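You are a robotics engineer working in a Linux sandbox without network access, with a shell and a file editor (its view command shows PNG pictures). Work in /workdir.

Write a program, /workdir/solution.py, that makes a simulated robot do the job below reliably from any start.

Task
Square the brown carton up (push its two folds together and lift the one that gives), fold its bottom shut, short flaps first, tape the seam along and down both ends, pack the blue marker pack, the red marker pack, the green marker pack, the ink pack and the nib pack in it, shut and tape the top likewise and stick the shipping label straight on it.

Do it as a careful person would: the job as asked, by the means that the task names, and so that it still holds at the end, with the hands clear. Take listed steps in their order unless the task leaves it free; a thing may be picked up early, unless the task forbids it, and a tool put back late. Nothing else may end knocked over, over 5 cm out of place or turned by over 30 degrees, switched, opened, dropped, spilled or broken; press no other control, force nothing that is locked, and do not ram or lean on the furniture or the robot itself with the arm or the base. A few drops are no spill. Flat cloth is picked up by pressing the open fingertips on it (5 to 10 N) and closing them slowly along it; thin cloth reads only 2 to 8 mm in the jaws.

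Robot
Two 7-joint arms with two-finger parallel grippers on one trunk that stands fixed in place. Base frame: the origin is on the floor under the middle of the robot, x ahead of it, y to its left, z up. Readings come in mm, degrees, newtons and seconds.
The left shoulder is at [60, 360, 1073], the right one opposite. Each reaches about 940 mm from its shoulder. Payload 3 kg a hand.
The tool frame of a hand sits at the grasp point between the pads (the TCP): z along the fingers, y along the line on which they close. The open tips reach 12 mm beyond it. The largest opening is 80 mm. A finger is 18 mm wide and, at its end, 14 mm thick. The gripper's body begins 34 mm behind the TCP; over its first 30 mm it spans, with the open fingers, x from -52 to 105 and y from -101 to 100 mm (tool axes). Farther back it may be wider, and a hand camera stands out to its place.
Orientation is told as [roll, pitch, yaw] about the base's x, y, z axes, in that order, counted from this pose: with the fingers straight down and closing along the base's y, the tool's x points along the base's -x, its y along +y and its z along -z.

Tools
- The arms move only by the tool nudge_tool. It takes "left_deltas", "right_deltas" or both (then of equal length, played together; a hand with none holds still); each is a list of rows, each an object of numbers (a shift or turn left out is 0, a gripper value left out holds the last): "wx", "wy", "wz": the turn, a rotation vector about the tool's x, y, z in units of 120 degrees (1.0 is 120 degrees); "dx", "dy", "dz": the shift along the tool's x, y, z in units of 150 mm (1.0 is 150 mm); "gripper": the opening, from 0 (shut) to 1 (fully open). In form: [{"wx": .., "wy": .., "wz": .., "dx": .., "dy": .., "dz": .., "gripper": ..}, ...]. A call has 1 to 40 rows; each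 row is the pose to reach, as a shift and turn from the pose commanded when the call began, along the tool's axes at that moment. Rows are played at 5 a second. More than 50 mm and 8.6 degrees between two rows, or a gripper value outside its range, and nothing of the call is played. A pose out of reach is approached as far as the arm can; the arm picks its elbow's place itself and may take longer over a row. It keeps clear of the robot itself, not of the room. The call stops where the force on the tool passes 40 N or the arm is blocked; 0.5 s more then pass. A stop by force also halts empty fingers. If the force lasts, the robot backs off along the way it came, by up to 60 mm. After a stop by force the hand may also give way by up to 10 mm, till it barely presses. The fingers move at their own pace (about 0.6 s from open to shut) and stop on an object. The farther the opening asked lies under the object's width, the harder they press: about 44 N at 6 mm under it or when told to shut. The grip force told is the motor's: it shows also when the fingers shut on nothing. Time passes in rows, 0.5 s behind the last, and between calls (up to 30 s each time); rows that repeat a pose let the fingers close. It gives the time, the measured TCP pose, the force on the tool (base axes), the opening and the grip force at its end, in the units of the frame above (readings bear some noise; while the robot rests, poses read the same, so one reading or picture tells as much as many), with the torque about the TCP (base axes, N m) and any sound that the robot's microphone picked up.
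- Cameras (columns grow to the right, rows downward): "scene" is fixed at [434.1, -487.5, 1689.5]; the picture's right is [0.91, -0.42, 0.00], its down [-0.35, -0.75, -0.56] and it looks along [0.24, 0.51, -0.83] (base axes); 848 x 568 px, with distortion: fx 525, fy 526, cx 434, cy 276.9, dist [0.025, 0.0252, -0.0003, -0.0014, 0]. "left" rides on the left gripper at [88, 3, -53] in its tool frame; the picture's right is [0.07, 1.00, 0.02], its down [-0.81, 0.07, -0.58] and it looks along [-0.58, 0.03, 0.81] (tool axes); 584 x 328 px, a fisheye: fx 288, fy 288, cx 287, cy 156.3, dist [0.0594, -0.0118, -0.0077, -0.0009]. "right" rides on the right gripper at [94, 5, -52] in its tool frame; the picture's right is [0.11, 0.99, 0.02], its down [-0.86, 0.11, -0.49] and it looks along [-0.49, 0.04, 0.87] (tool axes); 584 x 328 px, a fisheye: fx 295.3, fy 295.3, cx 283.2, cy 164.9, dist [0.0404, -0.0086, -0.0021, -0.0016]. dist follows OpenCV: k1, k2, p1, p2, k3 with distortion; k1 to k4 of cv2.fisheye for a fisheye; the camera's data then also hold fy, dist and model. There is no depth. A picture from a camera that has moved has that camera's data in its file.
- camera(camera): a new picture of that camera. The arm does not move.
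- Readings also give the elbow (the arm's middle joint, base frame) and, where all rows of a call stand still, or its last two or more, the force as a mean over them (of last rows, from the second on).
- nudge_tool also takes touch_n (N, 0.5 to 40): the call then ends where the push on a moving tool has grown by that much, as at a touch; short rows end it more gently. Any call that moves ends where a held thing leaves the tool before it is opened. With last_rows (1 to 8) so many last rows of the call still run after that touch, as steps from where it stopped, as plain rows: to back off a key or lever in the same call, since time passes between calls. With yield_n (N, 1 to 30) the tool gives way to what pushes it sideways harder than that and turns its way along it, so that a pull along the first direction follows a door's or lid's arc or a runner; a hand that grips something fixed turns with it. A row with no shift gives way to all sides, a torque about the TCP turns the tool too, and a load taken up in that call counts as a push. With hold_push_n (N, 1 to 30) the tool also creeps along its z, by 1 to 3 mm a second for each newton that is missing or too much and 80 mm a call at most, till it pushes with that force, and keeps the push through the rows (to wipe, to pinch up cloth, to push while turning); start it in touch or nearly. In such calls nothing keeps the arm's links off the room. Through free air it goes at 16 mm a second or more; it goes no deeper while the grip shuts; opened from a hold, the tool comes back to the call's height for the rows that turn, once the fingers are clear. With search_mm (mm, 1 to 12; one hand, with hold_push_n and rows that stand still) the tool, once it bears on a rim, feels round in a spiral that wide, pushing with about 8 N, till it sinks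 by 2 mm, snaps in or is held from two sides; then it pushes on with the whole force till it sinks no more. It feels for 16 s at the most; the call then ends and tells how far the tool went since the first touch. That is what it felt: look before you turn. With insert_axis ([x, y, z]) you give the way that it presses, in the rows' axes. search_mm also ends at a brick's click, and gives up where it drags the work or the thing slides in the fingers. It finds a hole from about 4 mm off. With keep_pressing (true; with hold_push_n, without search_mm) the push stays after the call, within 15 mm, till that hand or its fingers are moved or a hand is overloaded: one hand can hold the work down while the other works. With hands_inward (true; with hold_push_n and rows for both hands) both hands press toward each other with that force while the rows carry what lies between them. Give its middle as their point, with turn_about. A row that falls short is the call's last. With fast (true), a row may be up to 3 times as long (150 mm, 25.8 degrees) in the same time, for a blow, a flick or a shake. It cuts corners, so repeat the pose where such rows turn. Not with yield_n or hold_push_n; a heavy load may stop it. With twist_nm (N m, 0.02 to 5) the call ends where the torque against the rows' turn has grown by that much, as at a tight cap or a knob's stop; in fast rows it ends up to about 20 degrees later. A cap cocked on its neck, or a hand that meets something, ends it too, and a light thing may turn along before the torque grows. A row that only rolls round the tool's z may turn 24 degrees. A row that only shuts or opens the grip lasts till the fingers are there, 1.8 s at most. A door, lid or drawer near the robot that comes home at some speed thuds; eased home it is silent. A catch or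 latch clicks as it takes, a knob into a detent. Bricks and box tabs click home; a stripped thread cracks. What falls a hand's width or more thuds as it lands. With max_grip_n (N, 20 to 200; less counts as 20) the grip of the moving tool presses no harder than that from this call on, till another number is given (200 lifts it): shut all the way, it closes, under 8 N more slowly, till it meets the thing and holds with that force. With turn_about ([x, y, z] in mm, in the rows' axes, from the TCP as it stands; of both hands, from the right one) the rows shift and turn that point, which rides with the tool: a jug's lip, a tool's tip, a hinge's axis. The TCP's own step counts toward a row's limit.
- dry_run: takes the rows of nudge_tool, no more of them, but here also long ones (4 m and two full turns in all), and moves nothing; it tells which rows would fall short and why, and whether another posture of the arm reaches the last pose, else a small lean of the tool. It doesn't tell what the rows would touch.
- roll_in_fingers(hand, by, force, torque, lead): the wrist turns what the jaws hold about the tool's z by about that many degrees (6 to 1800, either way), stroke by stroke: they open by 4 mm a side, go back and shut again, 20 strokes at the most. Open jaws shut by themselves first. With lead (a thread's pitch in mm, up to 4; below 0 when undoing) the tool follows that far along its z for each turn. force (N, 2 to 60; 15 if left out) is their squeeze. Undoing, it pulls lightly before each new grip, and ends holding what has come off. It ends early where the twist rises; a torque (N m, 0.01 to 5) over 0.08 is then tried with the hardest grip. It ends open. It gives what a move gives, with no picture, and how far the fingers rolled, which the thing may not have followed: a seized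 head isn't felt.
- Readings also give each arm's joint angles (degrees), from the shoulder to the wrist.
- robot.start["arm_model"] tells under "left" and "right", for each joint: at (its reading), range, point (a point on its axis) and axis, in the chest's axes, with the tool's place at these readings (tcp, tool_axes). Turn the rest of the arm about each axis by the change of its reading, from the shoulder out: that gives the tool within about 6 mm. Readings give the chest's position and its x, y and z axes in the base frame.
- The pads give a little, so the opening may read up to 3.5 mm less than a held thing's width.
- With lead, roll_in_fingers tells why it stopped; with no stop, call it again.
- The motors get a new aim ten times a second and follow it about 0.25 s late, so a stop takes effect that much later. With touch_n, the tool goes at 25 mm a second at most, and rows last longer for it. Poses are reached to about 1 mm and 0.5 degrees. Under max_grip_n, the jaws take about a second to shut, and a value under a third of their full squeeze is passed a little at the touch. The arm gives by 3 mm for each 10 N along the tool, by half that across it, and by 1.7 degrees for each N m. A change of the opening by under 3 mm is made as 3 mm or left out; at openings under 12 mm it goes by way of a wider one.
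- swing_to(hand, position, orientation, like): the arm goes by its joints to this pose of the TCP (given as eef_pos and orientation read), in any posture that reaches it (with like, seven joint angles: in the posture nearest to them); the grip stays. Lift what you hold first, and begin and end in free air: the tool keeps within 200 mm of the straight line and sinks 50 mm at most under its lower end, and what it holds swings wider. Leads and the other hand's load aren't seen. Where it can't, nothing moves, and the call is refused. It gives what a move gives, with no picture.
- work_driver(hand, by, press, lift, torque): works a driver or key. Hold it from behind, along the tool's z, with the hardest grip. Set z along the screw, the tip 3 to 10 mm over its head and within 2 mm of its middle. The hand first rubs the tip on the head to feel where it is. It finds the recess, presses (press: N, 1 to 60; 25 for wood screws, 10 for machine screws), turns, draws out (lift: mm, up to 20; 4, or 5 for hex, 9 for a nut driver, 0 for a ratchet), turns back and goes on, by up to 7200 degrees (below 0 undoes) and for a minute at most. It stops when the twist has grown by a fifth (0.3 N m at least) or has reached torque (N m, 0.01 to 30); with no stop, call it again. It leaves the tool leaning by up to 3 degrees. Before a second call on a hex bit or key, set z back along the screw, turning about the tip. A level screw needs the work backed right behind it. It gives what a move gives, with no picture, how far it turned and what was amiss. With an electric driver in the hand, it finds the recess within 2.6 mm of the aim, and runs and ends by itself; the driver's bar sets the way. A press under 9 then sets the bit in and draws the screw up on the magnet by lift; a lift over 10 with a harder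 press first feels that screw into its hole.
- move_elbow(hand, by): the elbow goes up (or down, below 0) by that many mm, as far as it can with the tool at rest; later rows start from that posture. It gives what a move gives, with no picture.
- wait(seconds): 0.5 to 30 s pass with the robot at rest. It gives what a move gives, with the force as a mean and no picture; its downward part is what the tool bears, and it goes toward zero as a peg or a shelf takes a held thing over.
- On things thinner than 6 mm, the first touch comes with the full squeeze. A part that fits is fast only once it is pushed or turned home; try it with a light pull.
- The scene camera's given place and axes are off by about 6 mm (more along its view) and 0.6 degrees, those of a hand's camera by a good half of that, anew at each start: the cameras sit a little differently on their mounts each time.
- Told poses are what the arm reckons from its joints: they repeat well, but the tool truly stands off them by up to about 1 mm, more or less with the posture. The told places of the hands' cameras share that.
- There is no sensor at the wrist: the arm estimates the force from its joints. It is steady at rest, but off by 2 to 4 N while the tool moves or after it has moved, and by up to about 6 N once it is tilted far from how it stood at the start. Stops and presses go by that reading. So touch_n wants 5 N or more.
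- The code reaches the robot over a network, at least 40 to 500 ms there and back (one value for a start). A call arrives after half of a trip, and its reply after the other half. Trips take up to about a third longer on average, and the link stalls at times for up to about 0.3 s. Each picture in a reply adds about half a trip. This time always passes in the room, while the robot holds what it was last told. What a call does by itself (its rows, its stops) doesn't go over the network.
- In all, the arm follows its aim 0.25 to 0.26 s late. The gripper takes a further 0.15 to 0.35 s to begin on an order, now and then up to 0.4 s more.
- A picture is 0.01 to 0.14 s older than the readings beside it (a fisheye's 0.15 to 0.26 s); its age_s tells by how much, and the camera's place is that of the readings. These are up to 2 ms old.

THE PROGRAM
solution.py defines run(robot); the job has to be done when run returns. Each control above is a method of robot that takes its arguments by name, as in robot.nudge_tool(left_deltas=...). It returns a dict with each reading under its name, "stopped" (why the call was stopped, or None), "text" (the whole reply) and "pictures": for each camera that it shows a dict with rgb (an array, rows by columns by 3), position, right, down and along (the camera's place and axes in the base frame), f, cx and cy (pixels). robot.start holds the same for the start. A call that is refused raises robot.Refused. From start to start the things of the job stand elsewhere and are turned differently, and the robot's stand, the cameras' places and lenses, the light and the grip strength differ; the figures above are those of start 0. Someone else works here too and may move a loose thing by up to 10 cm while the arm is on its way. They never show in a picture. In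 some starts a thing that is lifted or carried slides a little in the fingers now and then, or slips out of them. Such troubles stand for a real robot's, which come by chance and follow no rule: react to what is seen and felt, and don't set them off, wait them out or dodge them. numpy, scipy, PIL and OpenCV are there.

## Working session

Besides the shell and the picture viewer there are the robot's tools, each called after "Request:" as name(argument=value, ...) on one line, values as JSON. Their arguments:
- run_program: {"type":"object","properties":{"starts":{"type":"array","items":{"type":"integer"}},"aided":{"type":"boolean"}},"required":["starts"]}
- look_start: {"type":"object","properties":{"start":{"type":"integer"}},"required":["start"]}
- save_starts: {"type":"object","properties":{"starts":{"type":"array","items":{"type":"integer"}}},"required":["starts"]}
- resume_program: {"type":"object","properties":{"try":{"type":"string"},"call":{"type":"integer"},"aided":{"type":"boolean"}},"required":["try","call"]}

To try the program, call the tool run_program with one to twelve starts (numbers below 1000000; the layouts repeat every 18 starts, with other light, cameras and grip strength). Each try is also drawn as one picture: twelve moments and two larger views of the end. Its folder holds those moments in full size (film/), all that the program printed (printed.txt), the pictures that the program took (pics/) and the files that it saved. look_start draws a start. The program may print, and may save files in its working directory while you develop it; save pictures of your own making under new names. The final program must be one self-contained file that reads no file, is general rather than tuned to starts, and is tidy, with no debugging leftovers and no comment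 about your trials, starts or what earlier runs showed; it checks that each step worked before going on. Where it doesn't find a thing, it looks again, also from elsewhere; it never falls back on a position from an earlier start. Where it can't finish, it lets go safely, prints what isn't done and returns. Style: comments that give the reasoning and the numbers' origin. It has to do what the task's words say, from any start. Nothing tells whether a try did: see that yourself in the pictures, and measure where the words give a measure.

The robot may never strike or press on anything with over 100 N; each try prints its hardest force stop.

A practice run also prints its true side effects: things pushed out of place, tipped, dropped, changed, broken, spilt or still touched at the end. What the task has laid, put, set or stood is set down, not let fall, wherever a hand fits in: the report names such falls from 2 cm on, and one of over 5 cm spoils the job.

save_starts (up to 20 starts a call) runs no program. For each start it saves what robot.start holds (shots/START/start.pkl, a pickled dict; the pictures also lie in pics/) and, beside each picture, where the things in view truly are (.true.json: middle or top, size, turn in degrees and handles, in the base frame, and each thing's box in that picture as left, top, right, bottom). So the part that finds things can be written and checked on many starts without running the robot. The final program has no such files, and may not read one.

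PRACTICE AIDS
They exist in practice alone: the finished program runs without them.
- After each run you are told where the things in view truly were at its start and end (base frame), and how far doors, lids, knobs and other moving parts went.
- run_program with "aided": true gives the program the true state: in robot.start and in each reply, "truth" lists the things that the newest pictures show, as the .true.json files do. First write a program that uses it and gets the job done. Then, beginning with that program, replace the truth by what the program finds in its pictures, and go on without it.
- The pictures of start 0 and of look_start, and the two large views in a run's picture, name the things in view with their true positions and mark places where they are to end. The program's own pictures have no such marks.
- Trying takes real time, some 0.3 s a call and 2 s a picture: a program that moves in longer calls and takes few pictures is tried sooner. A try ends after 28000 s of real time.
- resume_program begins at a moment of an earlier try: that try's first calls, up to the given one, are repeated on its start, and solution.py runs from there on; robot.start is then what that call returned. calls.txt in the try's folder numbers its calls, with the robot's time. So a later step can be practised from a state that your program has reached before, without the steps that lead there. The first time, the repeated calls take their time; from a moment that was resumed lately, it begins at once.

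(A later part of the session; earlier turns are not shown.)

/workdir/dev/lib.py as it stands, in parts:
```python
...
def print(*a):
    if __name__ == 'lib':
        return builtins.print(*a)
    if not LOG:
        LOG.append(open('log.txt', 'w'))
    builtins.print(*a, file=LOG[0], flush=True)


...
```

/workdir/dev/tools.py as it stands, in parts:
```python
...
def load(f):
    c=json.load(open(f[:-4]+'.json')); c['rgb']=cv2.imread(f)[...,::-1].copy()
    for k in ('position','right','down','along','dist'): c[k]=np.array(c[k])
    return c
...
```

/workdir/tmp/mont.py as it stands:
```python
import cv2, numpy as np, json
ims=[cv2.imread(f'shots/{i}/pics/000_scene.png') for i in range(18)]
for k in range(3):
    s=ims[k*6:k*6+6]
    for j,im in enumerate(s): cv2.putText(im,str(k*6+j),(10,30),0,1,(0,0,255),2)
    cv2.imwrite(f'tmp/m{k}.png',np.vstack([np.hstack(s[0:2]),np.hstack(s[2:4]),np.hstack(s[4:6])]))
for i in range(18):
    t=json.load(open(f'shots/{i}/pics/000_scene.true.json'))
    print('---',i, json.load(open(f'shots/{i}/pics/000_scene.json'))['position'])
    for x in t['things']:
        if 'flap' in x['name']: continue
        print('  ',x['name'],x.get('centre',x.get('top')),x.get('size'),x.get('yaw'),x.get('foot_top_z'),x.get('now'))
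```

View /workdir/tmp/a.png

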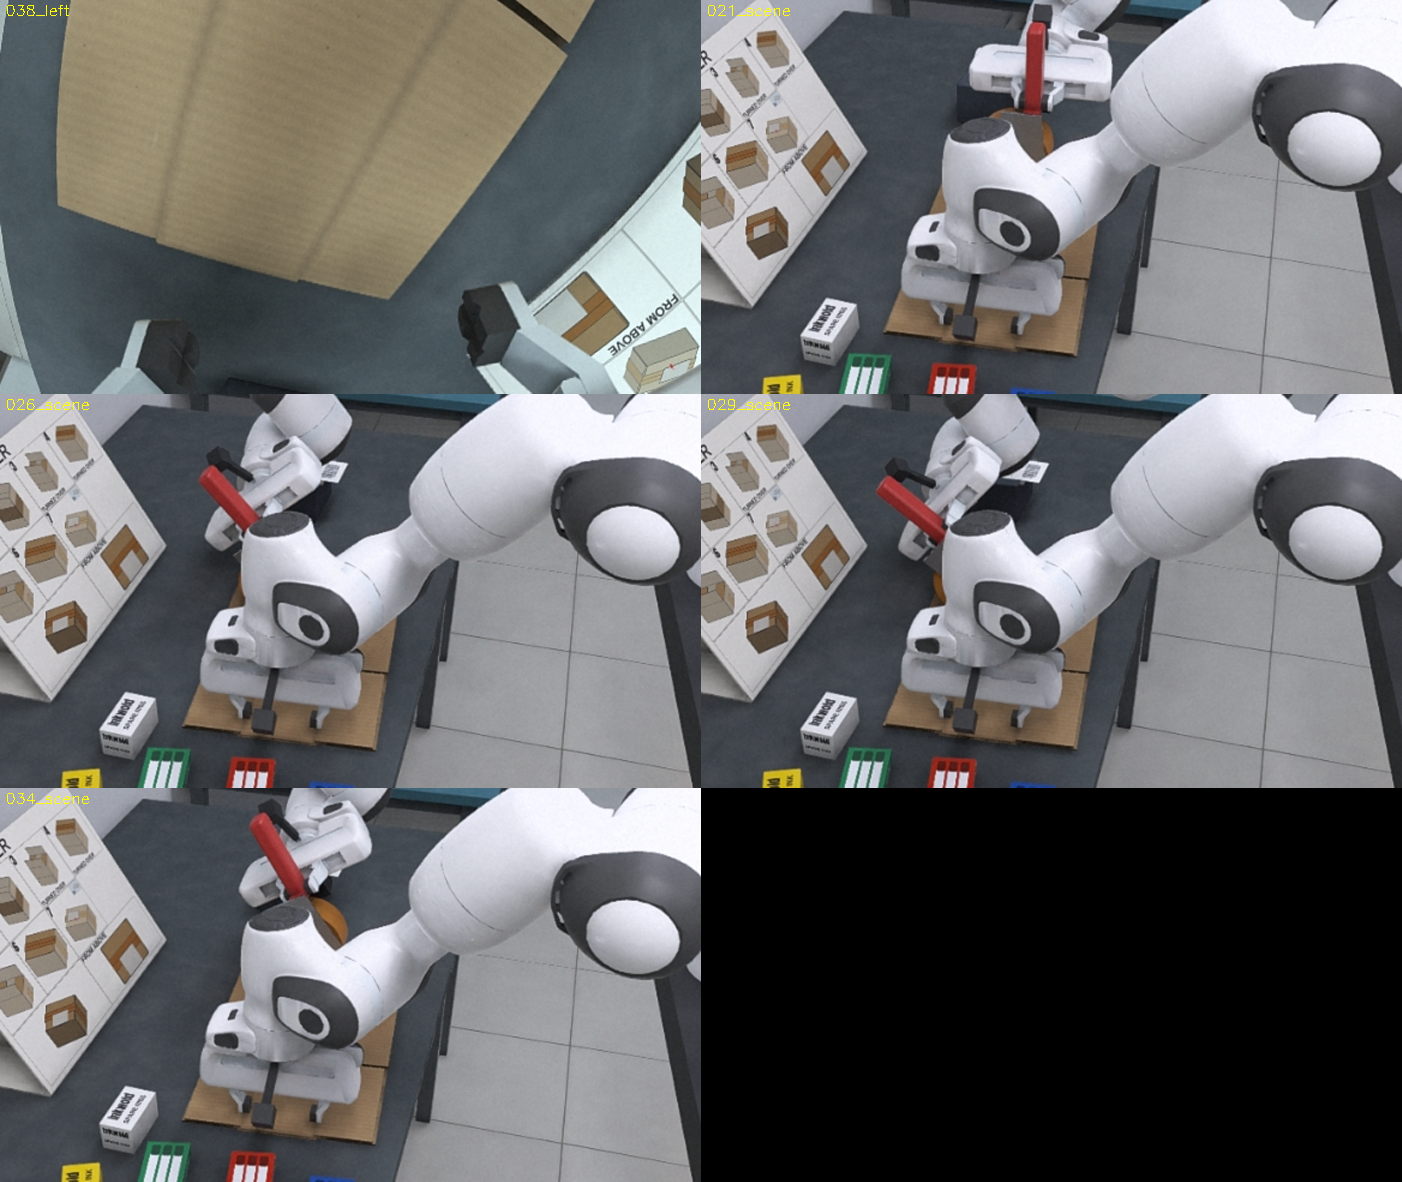

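```bash
cd /workdir && ls && cat dev/lib.py && cat dev/mk.sh dev/log.sh
```

```text
__pycache__
dev
pics
runs
shots
solution.py
start0
tmp
import json
import numpy as np
import cv2
from scipy.spatial.transform import Rotation as Rot, Slerp

R0 = np.diag([-1.0, 1.0, -1.0])
HANDS = ('left', 'right')
np.set_printoptions(precision=1, suppress=True, linewidth=160)


def rpy(roll=0.0, pitch=0.0, yaw=0.0):
    return Rot.from_euler('xyz', [roll, pitch, yaw], degrees=True).as_matrix() @ R0


def rot(axis, deg):
    a = {'x': [1, 0, 0], 'y': [0, 1, 0], 'z': [0, 0, 1]}[axis] if isinstance(axis, str) else axis
    a = np.array(a, float)
    return Rot.from_rotvec(a / np.linalg.norm(a) * np.radians(deg)).as_matrix()


def V(*a):
    return np.array(a, float)


def ang(Ra, Rb):
    return np.degrees(Rot.from_matrix(Ra.T @ Rb).magnitude())


class Bot:
    def __init__(self, robot):
        self.r = robot
        self.last = robot.start
        self.cmd = {h: self.pose(h) for h in HANDS}
        self.truth = {}
        self.n = 0
        self.note(robot.start)

    def note(self, rep):
        if 'left_eef_pos' in rep:
            self.last = rep
        tr = rep.get('truth')
        if tr:
            if isinstance(tr, dict):
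                tr = tr.get('things', tr)
            if isinstance(tr, dict):
                tr = [x for v in tr.values() for x in (v['things'] if isinstance(v, dict) else v)]
            self.fresh = tr
            for x in tr:
                self.truth[x['name']] = x
        return rep

    def pose(self, h):
        return V(*self.last[h + '_eef_pos']), rpy(*self.last[h + '_orientation'])

    def force(self, h):
        return V(*self.last[h + '_wrist_force'])

    def show(self, tag='', hands=HANDS):
        L = self.last
        s = f"[{self.n}] {tag} t={L['t']:.1f} stop={L['stopped']}"
        for h in hands:
            s += f"\n    {h[0]} p={L[h+'_eef_pos']} o={L[h+'_orientation']} err={self.pose(h)[0]-self.cmd[h][0]} F={L[h+'_wrist_force']} gap={L[h+'_finger_gap']} q={[round(a) for a in L[h+'_joint angles']]}"
        extra = [l for l in L['text'].split('\n') if not l.startswith(('left_', 'right_', 'chest', 't:'))]
        print(s, ' | '.join(extra)[:400])

    def cam(self, c):
        self.n += 1
        return self.note(self.r.camera(camera=c))['pictures'][c]

    def carton(self):
        out = []
        for x in self.fresh:
            if x['name'] == 'brown carton':
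                out.append(f"body c={x['centre']} yaw={x['yaw']} tilt={x['tilt']}")
            elif 'carton' in x['name'] and 'now' in x:
                out.append(x['name'][13:].replace(' flap', '').replace('bottom', 'B').replace('top', 'T') + f"={x['now']:.0f}")
        print('    TRUTH', ', '.join(sorted(set(out))))

    def play(self, rows, **kw):
        """rows: {hand: [(p, R, gap or None), ...]} absolute"""
        n = len(next(iter(rows.values())))
        for i in range(0, n, 40):
            args = dict(kw)
            for h, rs in rows.items():
                p0, Ra = self.cmd[h]
                out = []
                for p, R, g in rs[i:i + 40]:
                    d = Ra.T @ (p - p0) / 150
                    w = np.degrees(Rot.from_matrix(Ra.T @ R).as_rotvec()) / 120
                    row = dict(dx=d[0], dy=d[1], dz=d[2], wx=w[0], wy=w[1], wz=w[2])
                    if g is not None:
                        row['gripper'] = min(1, max(0, g / 80))
                    out.append({k: float(v) for k, v in row.items()})
                args[h + '_deltas'] = out
            self.n += 1
            rep = self.note(self.r.nudge_tool(**args))
            if 'out of reach' in rep['text']:
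                self.show('REACH')
                raise RuntimeError('out of reach')
            for h, rs in rows.items():
                self.cmd[h] = self.pose(h) if rep['stopped'] else tuple(rs[i:i + 40][-1][:2])
            if rep['stopped']:
                break
        return rep

    def go(self, left=None, right=None, step=30.0, turn=7.0, hold=0, **kw):
        """each of left/right: (p, R[, gap]) or list of these, of equal length"""
        way = {h: (w if isinstance(w, list) else [w]) for h, w in (('left', left), ('right', right)) if w is not None}
        rows = {h: [] for h in way}
        cur = {h: self.cmd[h] for h in way}
        for k in range(len(next(iter(way.values())))):
            tgt = {}
            for h in way:
                w = way[h][k]
                tgt[h] = (cur[h][0] if w[0] is None else np.array(w[0], float), cur[h][1] if w[1] is None else w[1], w[2] if len(w) > 2 else None)
            n = max(1, int(np.ceil(max(max(np.linalg.norm(tgt[h][0] - cur[h][0]) / step, ang(tgt[h][1], cur[h][1]) / turn) for h in way))))
            for h in way:
                rv = Rot.from_matrix(cur[h][1].T @ tgt[h][1]).as_rotvec()
                for j in range(1, n + 1):
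                    s = j / n
                    rows[h].append((cur[h][0] + s * (tgt[h][0] - cur[h][0]), cur[h][1] @ Rot.from_rotvec(rv * s).as_matrix(), tgt[h][2]))
                cur[h] = tgt[h][:2]
        for h in way:
            rows[h] += [rows[h][-1]] * hold
        return self.play(rows, **kw)

    def grip(self, h, gap, **kw):
        return self.play({h: [self.cmd[h] + (gap,)] * 4}, **kw)

    def swing(self, h, p, R, like=None):
        o = Rot.from_matrix(R @ R0.T).as_euler('xyz', degrees=True)
        kw = {} if like is None else dict(like=[float(a) for a in like])
        self.n += 1
        rep = self.note(self.r.swing_to(hand=h, position=[float(a) for a in p], orientation=[float(a) for a in o], **kw))
        self.cmd[h] = self.pose(h) if rep['stopped'] else (np.array(p, float), R)
        return rep

    def wait(self, s):
        self.n += 1
        return self.note(self.r.wait(seconds=s))


def project(c, P):
    P = np.asarray(P, float)
    q = (P - np.asarray(c['position'])) @ np.array([c['right'], c['down'], c['along']]).T
    d = np.asarray(c['dist'], float)
    if c['model'] == 'fisheye':
        r = np.hypot(q[..., 0], q[..., 1]) + 1e-9
        t = np.arctan2(r, q[..., 2])
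        td = t * (1 + d[0] * t**2 + d[1] * t**4 + d[2] * t**6 + d[3] * t**8)
        x, y = q[..., 0] / r * td, q[..., 1] / r * td
    else:
        a, b = q[..., 0] / q[..., 2], q[..., 1] / q[..., 2]
        r2 = a * a + b * b
        k = 1 + d[0] * r2 + d[1] * r2**2 + d[4] * r2**3
        x = a * k + 2 * d[2] * a * b + d[3] * (r2 + 2 * a * a)
        y = b * k + d[2] * (r2 + 2 * b * b) + 2 * d[3] * a * b
    return np.stack([c['f'] * x + c['cx'], c['fy'] * y + c['cy']], -1)


def rays(c, uv):
    uv = np.asarray(uv, float).reshape(-1, 1, 2)
    K = np.array([[c['f'], 0, c['cx']], [0, c['fy'], c['cy']], [0, 0, 1]])
    d = np.asarray(c['dist'], float)
    xy = (cv2.fisheye.undistortPoints(uv, K, d) if c['model'] == 'fisheye' else cv2.undistortPoints(uv, K, d)).reshape(-1, 2)
    v = np.c_[xy, np.ones(len(xy))] @ np.array([c['right'], c['down'], c['along']])
    return v / np.linalg.norm(v, axis=1, keepdims=True)


def on_z(c, uv, z):
    v = rays(c, uv)
    o = np.asarray(c['position'])
    return o + v * ((z - o[2]) / v[:, 2:3])


import builtins
LOG = []
def print(*a):
    if __name__ == 'lib':
        return builtins.print(*a)
    if not LOG:
        LOG.append(open('log.txt', 'w'))
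    builtins.print(*a, file=LOG[0], flush=True)


def tipped(R, tip, off=(0, 0, 12)):
    return tip - R @ np.array(off, float)


def brief(b, tag):
    T = {x['name']: x for x in b.fresh}
    c = T.get('brown carton')
    s = f"{b.n} {tag} t={b.last['t']:.0f}" + (f" STOP {b.last['stopped']}" if b.last['stopped'] else '')
    for h in HANDS:
        s += f" {h[0]}F={np.round(b.force(h)).astype(int).tolist()} e={np.linalg.norm(b.pose(h)[0]-b.cmd[h][0]):.1f} g={b.last[h+'_finger_gap']:.1f}".replace(', ', ',')
    if c:
        s += f" c={[round(a) for a in c['centre']]} yaw={c['yaw']:.0f} tilt={c['tilt']}".replace(', ', ',')
    for n, x in sorted(T.items()):
        if 'now' in x and (abs(x['now']) > 1.5) and not ('back wall' in n and 'brown carton left wall' in T):
            s += ' ' + ''.join(w[0] for w in n.split()[2:4]) + f"={x['now']:.0f}"
    print(s)

#!/bin/bash
cat /workdir/dev/lib.py "$@" > /workdir/solution.py
python3 -m py_compile /workdir/solution.py
#!/bin/bash
d=$(ls -d /workdir/runs/* | tail -1); echo $d
sed -E 's/ (left|right) joints allow.*//; s/ o=\[[^]]*\]//; s/ q=\[[^]]*\]//; s/ stop=None//' $d/log.txt
```

```bash
cd /workdir && ls dev runs && cat dev/exp4.py && cat dev/exp3.py && cat dev/tools.py dev/mont.py dev/kin.py
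```

```text
dev:
exp1.py
exp2.py
exp3.py
exp4.py
kin.py
lib.py
log.sh
mk.sh
mont.py
tools.py

runs:
002_start15
003_start6
004_start4
005_start4
006_start4
007_start4
008_start4
009_start4
010_start4
011_start4
012_start4
013_start4
014_start4
015_start4
def gun(b,tag):
    g=b.truth['red tape gun']
    extra=[l for l in b.last['text'].split('\n') if not l.startswith(('left', 'right', 'chest', 't:'))]
    print(b.n,tag,'e',b.pose('right')[0]-b.cmd['right'][0],'F',b.force('right'),'T',b.last['right_torque'],'gap',b.last['right_finger_gap'],'|',g['tilt'],g['foot_top_z'][0],extra or '',[x for x in b.fresh if 'tape' in x['name'] and 'gun' not in x['name']] or '')
GRIP=V(-43,-17,31); ROLLER=V(141.5,-50.5,29); TG=rpy(0,-8,0)
UP=np.column_stack([(0,0,-1),(1,0,0),(0,-1,0)]).astype(float)
def gp(p,G,pt=ROLLER):
    return (np.array(p,float)+G@(GRIP-pt), G@TG)
def run(robot):
    b = Bot(robot)
    g=b.truth['red tape gun']; G=rot('z',g['yaw']); O=V(*g['centre'][:2],740)
    p,R=gp(O,G,V(0,0,0))
    b.go(left=(V(697,130,850),rpy(0,0,-90),80),right=(p+V(0,0,100),R,60))
    b.go(left=(V(697,130,756),None),right=(p,R),step=12)
    b.grip('right',0); gun(b,'grip')
    nose=V(145,-50,0); N=O+G@nose
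    b.go(right=[gp(N+V(-2.5*a,0,a/15),G@rot('y',a),nose) for a in range(5,50,5)],hold=3); gun(b,'tilt')
    b.go(right=gp(N+V(-160,0,100),G@rot('y',55),nose),hold=3); gun(b,'lift'); b.show('',['right'])
    b.go(right=gp(V(720,-120,900),UP),hold=3); gun(b,'erect'); b.show('')
    print(b.truth['red tape gun'])
    b.go(right=gp(V(780,-120,772),UP),hold=3); gun(b,'near')
    for z in (766,764,762,760):
        b.go(right=gp(V(780,-120,z),UP),hold=3,step=2); gun(b,f'z{z}')
    for x in (770,740,700,640):
        b.go(right=gp(V(x,-120,760),UP),hold=3,step=6); gun(b,f'x{x}')
    b.cam('scene')
    for a in (15,30,40,45,50):
        b.go(right=gp(V(640,-120,763),rot('y',a)@UP),hold=3,turn=3); gun(b,f'a{a}')
        if a in(40,50): b.cam('scene')
    b.show('',['right'])
    for x in (630,610):
        b.go(right=gp(V(x,-120,763),rot('y',50)@UP),hold=3,step=5); gun(b,f'x{x}')
    b.go(right=gp(V(600,-120,800),rot('y',30)@UP),hold=3,step=5); gun(b,'off')
    b.cam('scene')
    b.go(left=(V(697,130,900),None),right=gp(V(560,-300,900),UP))
    b.go(left=(V(720,-100,880),rpy(0,0,-60))); b.cam('left'); print([x for x in b.fresh if 'carton' not in x['name'] and 'pack' not in x['name']])
import sys; sys.path.insert(0,'/workdir/dev')
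from lib import *
import glob
def load(f):
    c=json.load(open(f[:-4]+'.json')); c['rgb']=cv2.imread(f)[...,::-1].copy()
    for k in ('position','right','down','along','dist'): c[k]=np.array(c[k])
    return c
def ortho(c,o,u,v,ur,vr,s=3,grid=20):
    """plane through o, image right=u, image down=v"""
    U,W=np.meshgrid(np.arange(ur[0],ur[1],1/s),np.arange(vr[0],vr[1],1/s))
    uv=project(c,np.array(o)+U[...,None]*np.array(u)+W[...,None]*np.array(v)).astype(np.float32)
    im=cv2.remap(c['rgb'][...,::-1].copy(),uv[...,0],uv[...,1],cv2.INTER_CUBIC)
    ov=im.copy()
    if grid:
      for a in range(int(np.ceil(ur[0]/grid))*grid,ur[1],grid):
        x=int((a-ur[0])*s); cv2.line(ov,(x,0),(x,im.shape[0]),(0,255,0) if a else (0,0,255),1)
      for a in range(int(np.ceil(vr[0]/grid))*grid,vr[1],grid):
        y=int((a-vr[0])*s); cv2.line(ov,(0,y),(im.shape[1],y),(0,255,0) if a else (0,0,255),1)
      im=cv2.addWeighted(im,.7,ov,.3,0)
      for a in range(int(np.ceil(ur[0]/grid))*grid,ur[1],grid): cv2.putText(im,str(a),(int((a-ur[0])*s)+1,10),0,.35,(0,255,255),1)
      for a in range(int(np.ceil(vr[0]/grid))*grid,vr[1],grid): cv2.putText(im,str(a),(0,int((a-vr[0])*s)-1),0,.35,(0,255,255),1)
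    return im
def hcat(ims):
    h=max(i.shape[0] for i in ims)
    return np.hstack([np.pad(i,((0,h-i.shape[0]),(0,0),(0,0))) for i in ims])
def vcat(ims):
    w=max(i.shape[1] for i in ims)
    return np.vstack([np.pad(i,((0,0),(0,w-i.shape[1]),(0,0))) for i in ims])
import sys, cv2, numpy as np, glob
# usage: mont.py out cols scale files...
out, cols, sc = sys.argv[1], int(sys.argv[2]), float(sys.argv[3])
ims=[]
for f in sys.argv[4:]:
    crop=None
    if '@' in f:
        f,c=f.split('@'); crop=[int(a) for a in c.split(',')]
    for g in sorted(glob.glob(f)):
        im=cv2.imread(g)
        if crop: im=im[crop[1]:crop[3],crop[0]:crop[2]]
        im=cv2.resize(im,None,fx=sc,fy=sc,interpolation=cv2.INTER_CUBIC if sc>1 else cv2.INTER_AREA)
        cv2.putText(im,g.split('/')[-1][:-4],(5,15),0,0.5,(0,255,255),1)
        ims.append(im)
h=max(i.shape[0] for i in ims); w=max(i.shape[1] for i in ims)
rows=(len(ims)+cols-1)//cols
M=np.zeros((rows*h,cols*w,3),np.uint8)
for k,i in enumerate(ims): M[k//cols*h:k//cols*h+i.shape[0],k%cols*w:k%cols*w+i.shape[1]]=i
cv2.imwrite(out,M); print(M.shape,len(ims))
import numpy as np
from scipy.spatial.transform import Rotation as Rot
LO=np.array([-164,-99,-164,6,-164,-33,-209.]);HI=np.array([164,99,164,174,164,179,119.])
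def rz(a): c,s=np.cos(a),np.sin(a); return np.array([[c,-s,0],[s,c,0],[0,0,1]])
def ry(a): c,s=np.cos(a),np.sin(a); return np.array([[c,0,s],[0,1,0],[-s,0,c]])
M=np.diag([1,-1,1.])
def chain(q):
    q=np.radians(q); P=[];A=[]
    p=np.array([60,-360,1073.]);R=np.eye(3)
    P.append(p);A.append(R[:,2]);R=R@rz(q[0])
    P.append(p);A.append(R[:,1]);R=R@ry(q[1])
    p=p+R@[0,0,316];P.append(p);A.append(R[:,2]);R=R@rz(q[2])
    p=p+R@[82.5,0,0];P.append(p);A.append(R[:,1]);R=R@ry(q[3])
    p=p+R@[-82.5,0,384];P.append(p);A.append(R[:,2]);R=R@rz(q[4])
    P.append(p);A.append(R[:,1]);R=R@ry(q[5])
    p=p+R@[-88,0,107];P.append(p);A.append(R[:,2]);R=R@rz(q[6])
    return p+R@[0,0,100],R,np.array(P),np.array(A)
def fk(h,q):
    p,R,P,A=chain(q)
    return (p,R,P) if h=='right' else (M@p,M@R@M,P@M)
QN=np.array([0,20,0,110,0,60,-45.])
def ik(h,p,R,q0,it=60):
    if h=='left': p,R=M@p,M@R@M
    q=np.array(q0,float)
    for i in range(it):
        pp,RR,P,A=chain(q)
        e=np.r_[(p-pp)/200,Rot.from_matrix(R@RR.T).as_rotvec()]
        J=np.vstack([np.cross(A,pp-P).T/200,A.T])
        Ji=J.T@np.linalg.inv(J@J.T+1e-3*np.eye(6))
        u=(2*q-LO-HI)/(HI-LO)
        n=-(0.03*u+0.3*u**7)*(i<it-10)
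        dq=Ji@e+(np.eye(7)-Ji@J)@n
        q=np.clip(q+np.clip(np.degrees(dq),-8,8),LO,HI)
    pp,RR,P,A=chain(q)
    return q,np.linalg.norm(p-pp),np.degrees(Rot.from_matrix(R@RR.T).magnitude())
def follow(h,poses,q=None,verbose=True):
    q=np.array([0,10,0,120,0,50,0.]) if q is None else q
    out=[]
    for p,R in poses:
        p0,R0,_=fk(h,q); rv=Rot.from_matrix(R0.T@R).as_rotvec()
        n=int(max(np.linalg.norm(p-p0)/40,np.degrees(np.linalg.norm(rv))/10))+1
        worst=0
        for k in range(1,n+1):
            q,e,a=ik(h,p0+(p-p0)*k/n,R0@Rot.from_rotvec(rv*k/n).as_matrix(),q,20); worst=max(worst,e,a)
        out.append((q,worst))
        if verbose: print(np.round(p),np.round(q).astype(int),'margin %.0f'%min((q-LO).min(),(HI-q).min(),q[3]-27),'ERR %.0f'%worst if worst>1 else '')
    return out
if __name__=='__main__':
    print(fk('right',[32.41,-13.69,9.45,131.68,2.53,61.87,40.42])[:2]); print(fk('left',[-30.1,-28.2,23.3,148.1,12.4,58.8,-15.9])[:2])
```

View /workdir/start0/pics/000_scene.png

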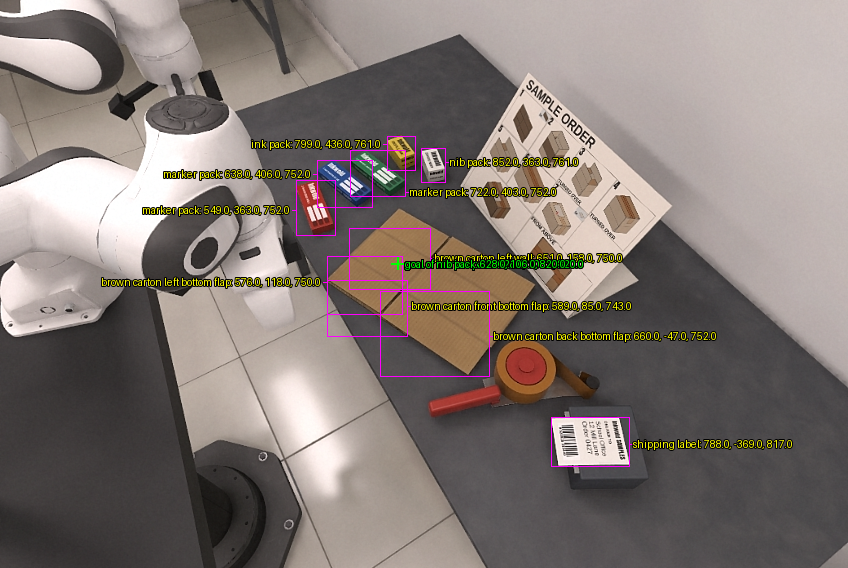

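```bash
cd /workdir && ls runs/003_start6/pics runs/015_start4/pics runs/015_start4/film runs/012_start4/pics; cat runs/015_start4/calls.txt | cut -c1-150; python3 -c "
import json
d=json.load(open('shots/4/pics/000_scene.true.json'))
for x in (d if isinstance(d,list) else d['things']): print(x)
print([k for k in d] if isinstance(d,dict) else '')
"
```

```text
runs/003_start6/pics:
000_left.json
000_left.png
000_right.json
000_right.png
000_scene.json
000_scene.png
003_scene.json
003_scene.png
005_scene.json
005_scene.png
009_scene.json
009_scene.png

runs/012_start4/pics:
045_right.json
045_right.png
047_scene.json
047_scene.png

runs/015_start4/film:
00_0s.png
01_6s.png
02_13s.png
03_25s.png
04_32s.png
05_35s.png
06_41s.png
07_42s.png
08_45s.png
09_54s.png
10_60s.png
11_61s.png

runs/015_start4/pics:
000_left.json
000_left.png
000_right.json
000_right.png
000_scene.json
000_scene.png
021_scene.json
021_scene.png
026_scene.json
026_scene.png
029_scene.json
029_scene.png
034_scene.json
034_scene.png
038_left.json
038_left.png
1 3.2 s nudge_tool
2 5.7 s nudge_tool
3 7.5 s nudge_tool
4 10.5 s nudge_tool
5 12.6 s nudge_tool
6 16.6 s nudge_tool
7 18.9 s nudge_tool
8 20.7 s nudge_tool
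9 22.1 s nudge_tool
10 23.6 s nudge_tool
11 25.0 s nudge_tool
12 26.6 s nudge_tool
13 28.9 s nudge_tool
14 31.5 s nudge_tool
15 34.8 s nudge_tool
16 34.9 s camera
17 37.2 s nudge_tool
18 39.5 s nudge_tool
19 41.5 s nudge_tool
20 41.6 s camera
21 43.3 s nudge_tool
22 45.0 s nudge_tool
23 45.1 s camera
24 46.9 s nudge_tool
25 48.9 s nudge_tool
26 54.3 s nudge_tool
27 54.5 s camera
28 57.8 s nudge_tool
29 60.3 s nudge_tool
30 60.5 s camera
{'name': 'brown carton', 'centre': [697.0, 52.0, 742.0], 'size': [220.0, 101.0, 4.0], 'yaw': -89.0, 'tilt': 0, 'foot_top_z': [740.0, 743.0], 'box': [398, 333, 465, 344]}
{'name': 'marker pack', 'centre': [607.0, 320.0, 751.0], 'size': [151.0, 53.0, 22.0], 'yaw': -87.0, 'tilt': 0, 'foot_top_z': [740.0, 762.0], 'box': [444, 373, 496, 471]}
{'name': 'brown carton inside', 'top': [652.0, 51.0, 818.0], 'size': [208.0, 138.0], 'yaw': -89.0}
{'name': 'marker pack', 'centre': [704.0, 295.0, 751.0], 'size': [151.0, 53.0, 22.0], 'yaw': -83.0, 'tilt': 0, 'foot_top_z': [740.0, 762.0], 'box': [379, 352, 430, 444]}
{'name': 'marker pack', 'centre': [810.0, 298.0, 751.0], 'size': [151.0, 53.0, 22.0], 'yaw': -82.0, 'tilt': 0, 'foot_top_z': [740.0, 762.0], 'box': [304, 345, 360, 434]}
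{'name': 'ink pack', 'centre': [891.0, 334.0, 760.0], 'size': [77.0, 43.0, 41.0], 'yaw': -71.0, 'tilt': 0, 'foot_top_z': [740.0, 781.0], 'box': [250, 363, 286, 425]}
{'name': 'nib pack', 'centre': [883.0, 190.0, 760.0], 'size': [77.0, 43.0, 41.0], 'yaw': -96.0, 'tilt': 0, 'foot_top_z': [740.0, 781.0], 'box': [283, 298, 332, 355]}
{'name': 'shipping label', 'centre': [764.0, -461.0, 815.0], 'size': [76.0, 114.0, 0.0], 'yaw': -95.0, 'tilt': 0, 'foot_top_z': [814.0, 816.0], 'box': [428, 101, 450, 120]}
{'name': 'red tape gun', 'centre': [710.0, -317.0, 769.0], 'size': [307.0, 125.0, 58.0], 'yaw': 1.0, 'tilt': 0, 'foot_top_z': [740.0, 798.0], 'handles': [[616.0, -336.0, 769.0]], 'box': [402, 136, 551, 190]}
{'name': 'brown carton back bottom flap', 'centre': [611.0, -100.0, 751.0], 'handles': [[582.0, -136.0, 751.0]], 'moves': 'turns', 'axis': [0.02, -1.0, 0.0], 'pivot': [649.0, -99.0, 751.0], 'now': 0.0, 'shut_open': [90.0, 0.0], 'box': [481, 209, 535, 283]}
{'name': 'brown carton back wall', 'centre': [700.0, -98.0, 751.0], 'moves': 'turns', 'axis': [-1.0, -0.02, 0.0], 'pivot': [702.0, -208.0, 749.0], 'now': 178.0, 'shut_open': [90.0, 0.0], 'box': [418, 211, 479, 279]}
{'name': 'brown carton back top flap', 'centre': [789.0, -96.0, 751.0], 'handles': [[818.0, -96.0, 751.0]], 'moves': 'turns', 'axis': [-0.02, 1.0, 0.0], 'pivot': [750.0, -97.0, 751.0], 'now': 0.0, 'shut_open': [90.0, 0.0], 'box': [375, 199, 438, 271]}
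{'name': 'brown carton left bottom flap', 'centre': [611.0, 85.0, 748.0], 'handles': [[582.0, 61.0, 749.0]], 'moves': 'turns', 'axis': [0.02, -1.0, 0.03], 'pivot': [650.0, 86.0, 748.0], 'now': 0.0, 'shut_open': [90.0, 0.0], 'box': [462, 279, 521, 346]}
{'name': 'brown carton front bottom flap', 'centre': [608.0, 50.0, 742.0], 'handles': [[578.0, 85.0, 742.0]], 'moves': 'turns', 'axis': [-0.02, 1.0, 0.0], 'pivot': [646.0, 51.0, 742.0], 'now': 0.0, 'shut_open': [90.0, 0.0], 'box': [464, 264, 527, 348]}
{'name': 'brown carton left wall', 'centre': [696.0, 87.0, 748.0], 'moves': 'turns', 'axis': [-1.0, -0.02, 0.0], 'pivot': [698.0, 12.0, 749.0], 'now': 2.0, 'shut_open': [90.0, 0.0], 'box': [401, 272, 476, 341]}
{'name': 'label feeder', 'centre': [789.0, -463.0, 777.0], 'size': [120.0, 118.0, 75.0], 'yaw': -95.0, 'tilt': 0, 'foot_top_z': [740.0, 815.0], 'box': [413, 97, 451, 153]}
['time_s', 'things']
```

```bash
cd /workdir && cat dev/exp2.py; cat runs/012_start4/calls.txt | cut -c1-120; ls runs/012_start4
```

```text
def run(robot):
    b = Bot(robot)
    c = robot.start['pictures']['scene']
    p = c['position'] + 520*c['along'] + 90*c['down']
    b.go(left=(V(400, 450, 1050), rpy()))
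    out=[]
    for k,(x,y,z) in enumerate([(-c['right'], c['along'], c['down']), (-c['along'], -c['right'], c['down']),(c['along'], c['right'], c['down'])]):
        R = Rot.from_matrix(np.column_stack([x,y,z])).as_matrix()
        try:
            b.swing('right', p, R)
        except robot.Refused as e:
            print('refused', e); continue
        if k==2: b.grip('right',0)
        b.cam('scene')
        out.append([a.tolist() for a in b.pose('right')])
    json.dump(out, open('poses.json','w'))
1 3.3 s nudge_tool
2 5.3 s nudge_tool
3 9.6 s nudge_tool
4 12.8 s nudge_tool
5 14.9 s nudge_tool
6 16.9 s nudge_tool
7 18.4 s nudge_tool
8 20.0 s nudge_tool
9 21.9 s nudge_tool
10 23.9 s nudge_tool
11 26.1 s nudge_tool
12 28.4 s nudge_tool
13 31.2 s nudge_tool
14 33.3 s nudge_tool
15 35.5 s nudge_tool
16 37.5 s nudge_tool
17 37.7 s camera
18 39.8 s nudge_tool
19 42.2 s nudge_tool
20 45.1 s nudge_tool
21 48.6 s nudge_tool
22 51.4 s nudge_tool
23 54.2 s nudge_tool
24 57.1 s nudge_tool
25 59.9 s nudge_tool
26 62.7 s nudge_tool
27 83.5 s wait
28 87.1 s nudge_tool
29 89.5 s nudge_tool
30 91.4 s nudge_tool
31 94.4 s nudge_tool
32 94.6 s camera
33 94.8 s camera
calls.txt
film
film.png
log.txt
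pics
printed.txt
solution.py
```

```bash
cd /workdir && python3 dev/mont.py tmp/m.png 2 0.9 runs/015_start4/pics/021_scene.png runs/015_start4/pics/026_scene.png runs/012_start4/pics/045_right.png runs/012_start4/pics/047_scene.png; ls tmp; ls runs/*/pics | head -100
```

```text
(1022, 1526, 3) 4
a.png
b.png
m.png
m0.png
m1.png
m2.png
mont.py
t.py
runs/002_start15/pics:
000_left.json
000_left.png
000_right.json
000_right.png
000_scene.json
000_scene.png
002_right.json
002_right.png
005_right.json
005_right.png
007_right.json
007_right.png
010_right.json
010_right.png
012_right.json
012_right.png
013_scene.json
013_scene.png

runs/003_start6/pics:
000_left.json
000_left.png
000_right.json
000_right.png
000_scene.json
000_scene.png
003_scene.json
003_scene.png
005_scene.json
005_scene.png
009_scene.json
009_scene.png

runs/004_start4/pics:
000_left.json
000_left.png
000_right.json
000_right.png
000_scene.json
000_scene.png
004_scene.json
004_scene.png
012_scene.json
012_scene.png
016_scene.json
016_scene.png

runs/005_start4/pics:
000_left.json
000_left.png
000_right.json
000_right.png
000_scene.json
000_scene.png
013_scene.json
013_scene.png
014_left.json
014_left.png
015_right.json
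015_right.png

runs/006_start4/pics:
012_left.json
012_left.png
019_scene.json
019_scene.png
020_left.json
020_left.png
021_right.json
021_right.png

runs/007_start4/pics:
000_left.json
000_left.png
000_right.json
000_right.png
000_scene.json
000_scene.png

runs/008_start4/pics:
000_left.json
000_left.png
000_right.json
000_right.png
000_scene.json
000_scene.png
023_right.json
023_right.png
051_right.json
051_right.png

runs/009_start4/pics:
000_left.json
000_left.png
000_right.json
000_right.png
000_scene.json
000_scene.png
```

View /workdir/tmp/m.png

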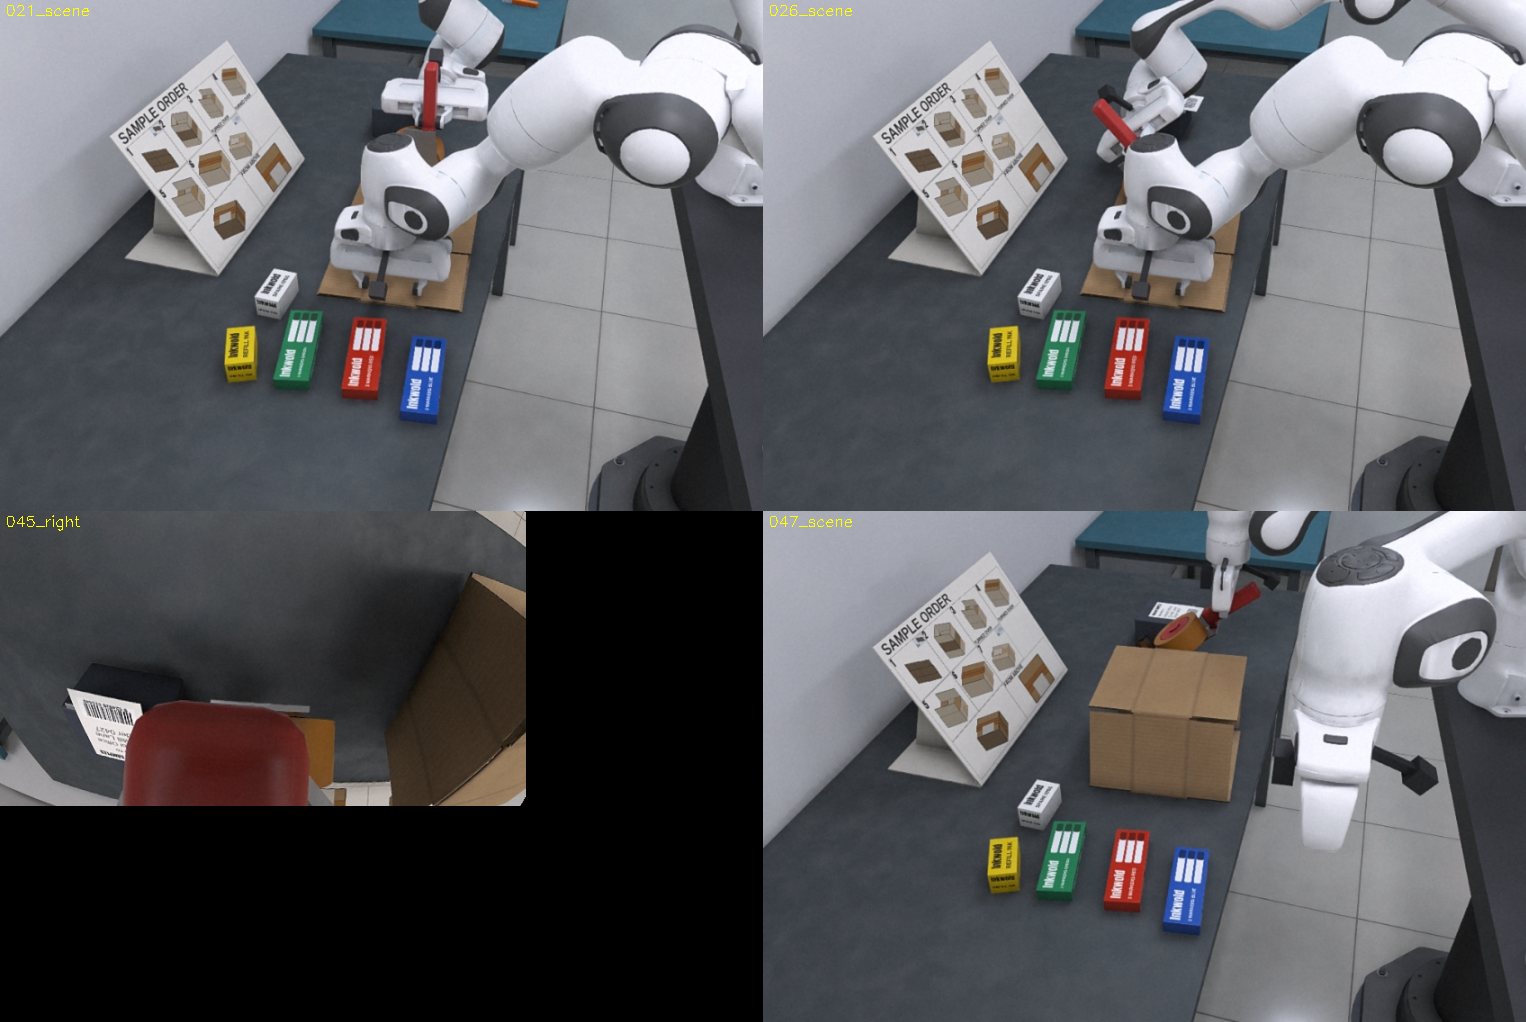

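```bash
cd /workdir && python3 dev/mont.py tmp/m.png 2 1.3 'runs/002_start15/pics/0[01][0257]_right.png'
```

```text
(1278, 1518, 3) 6
```

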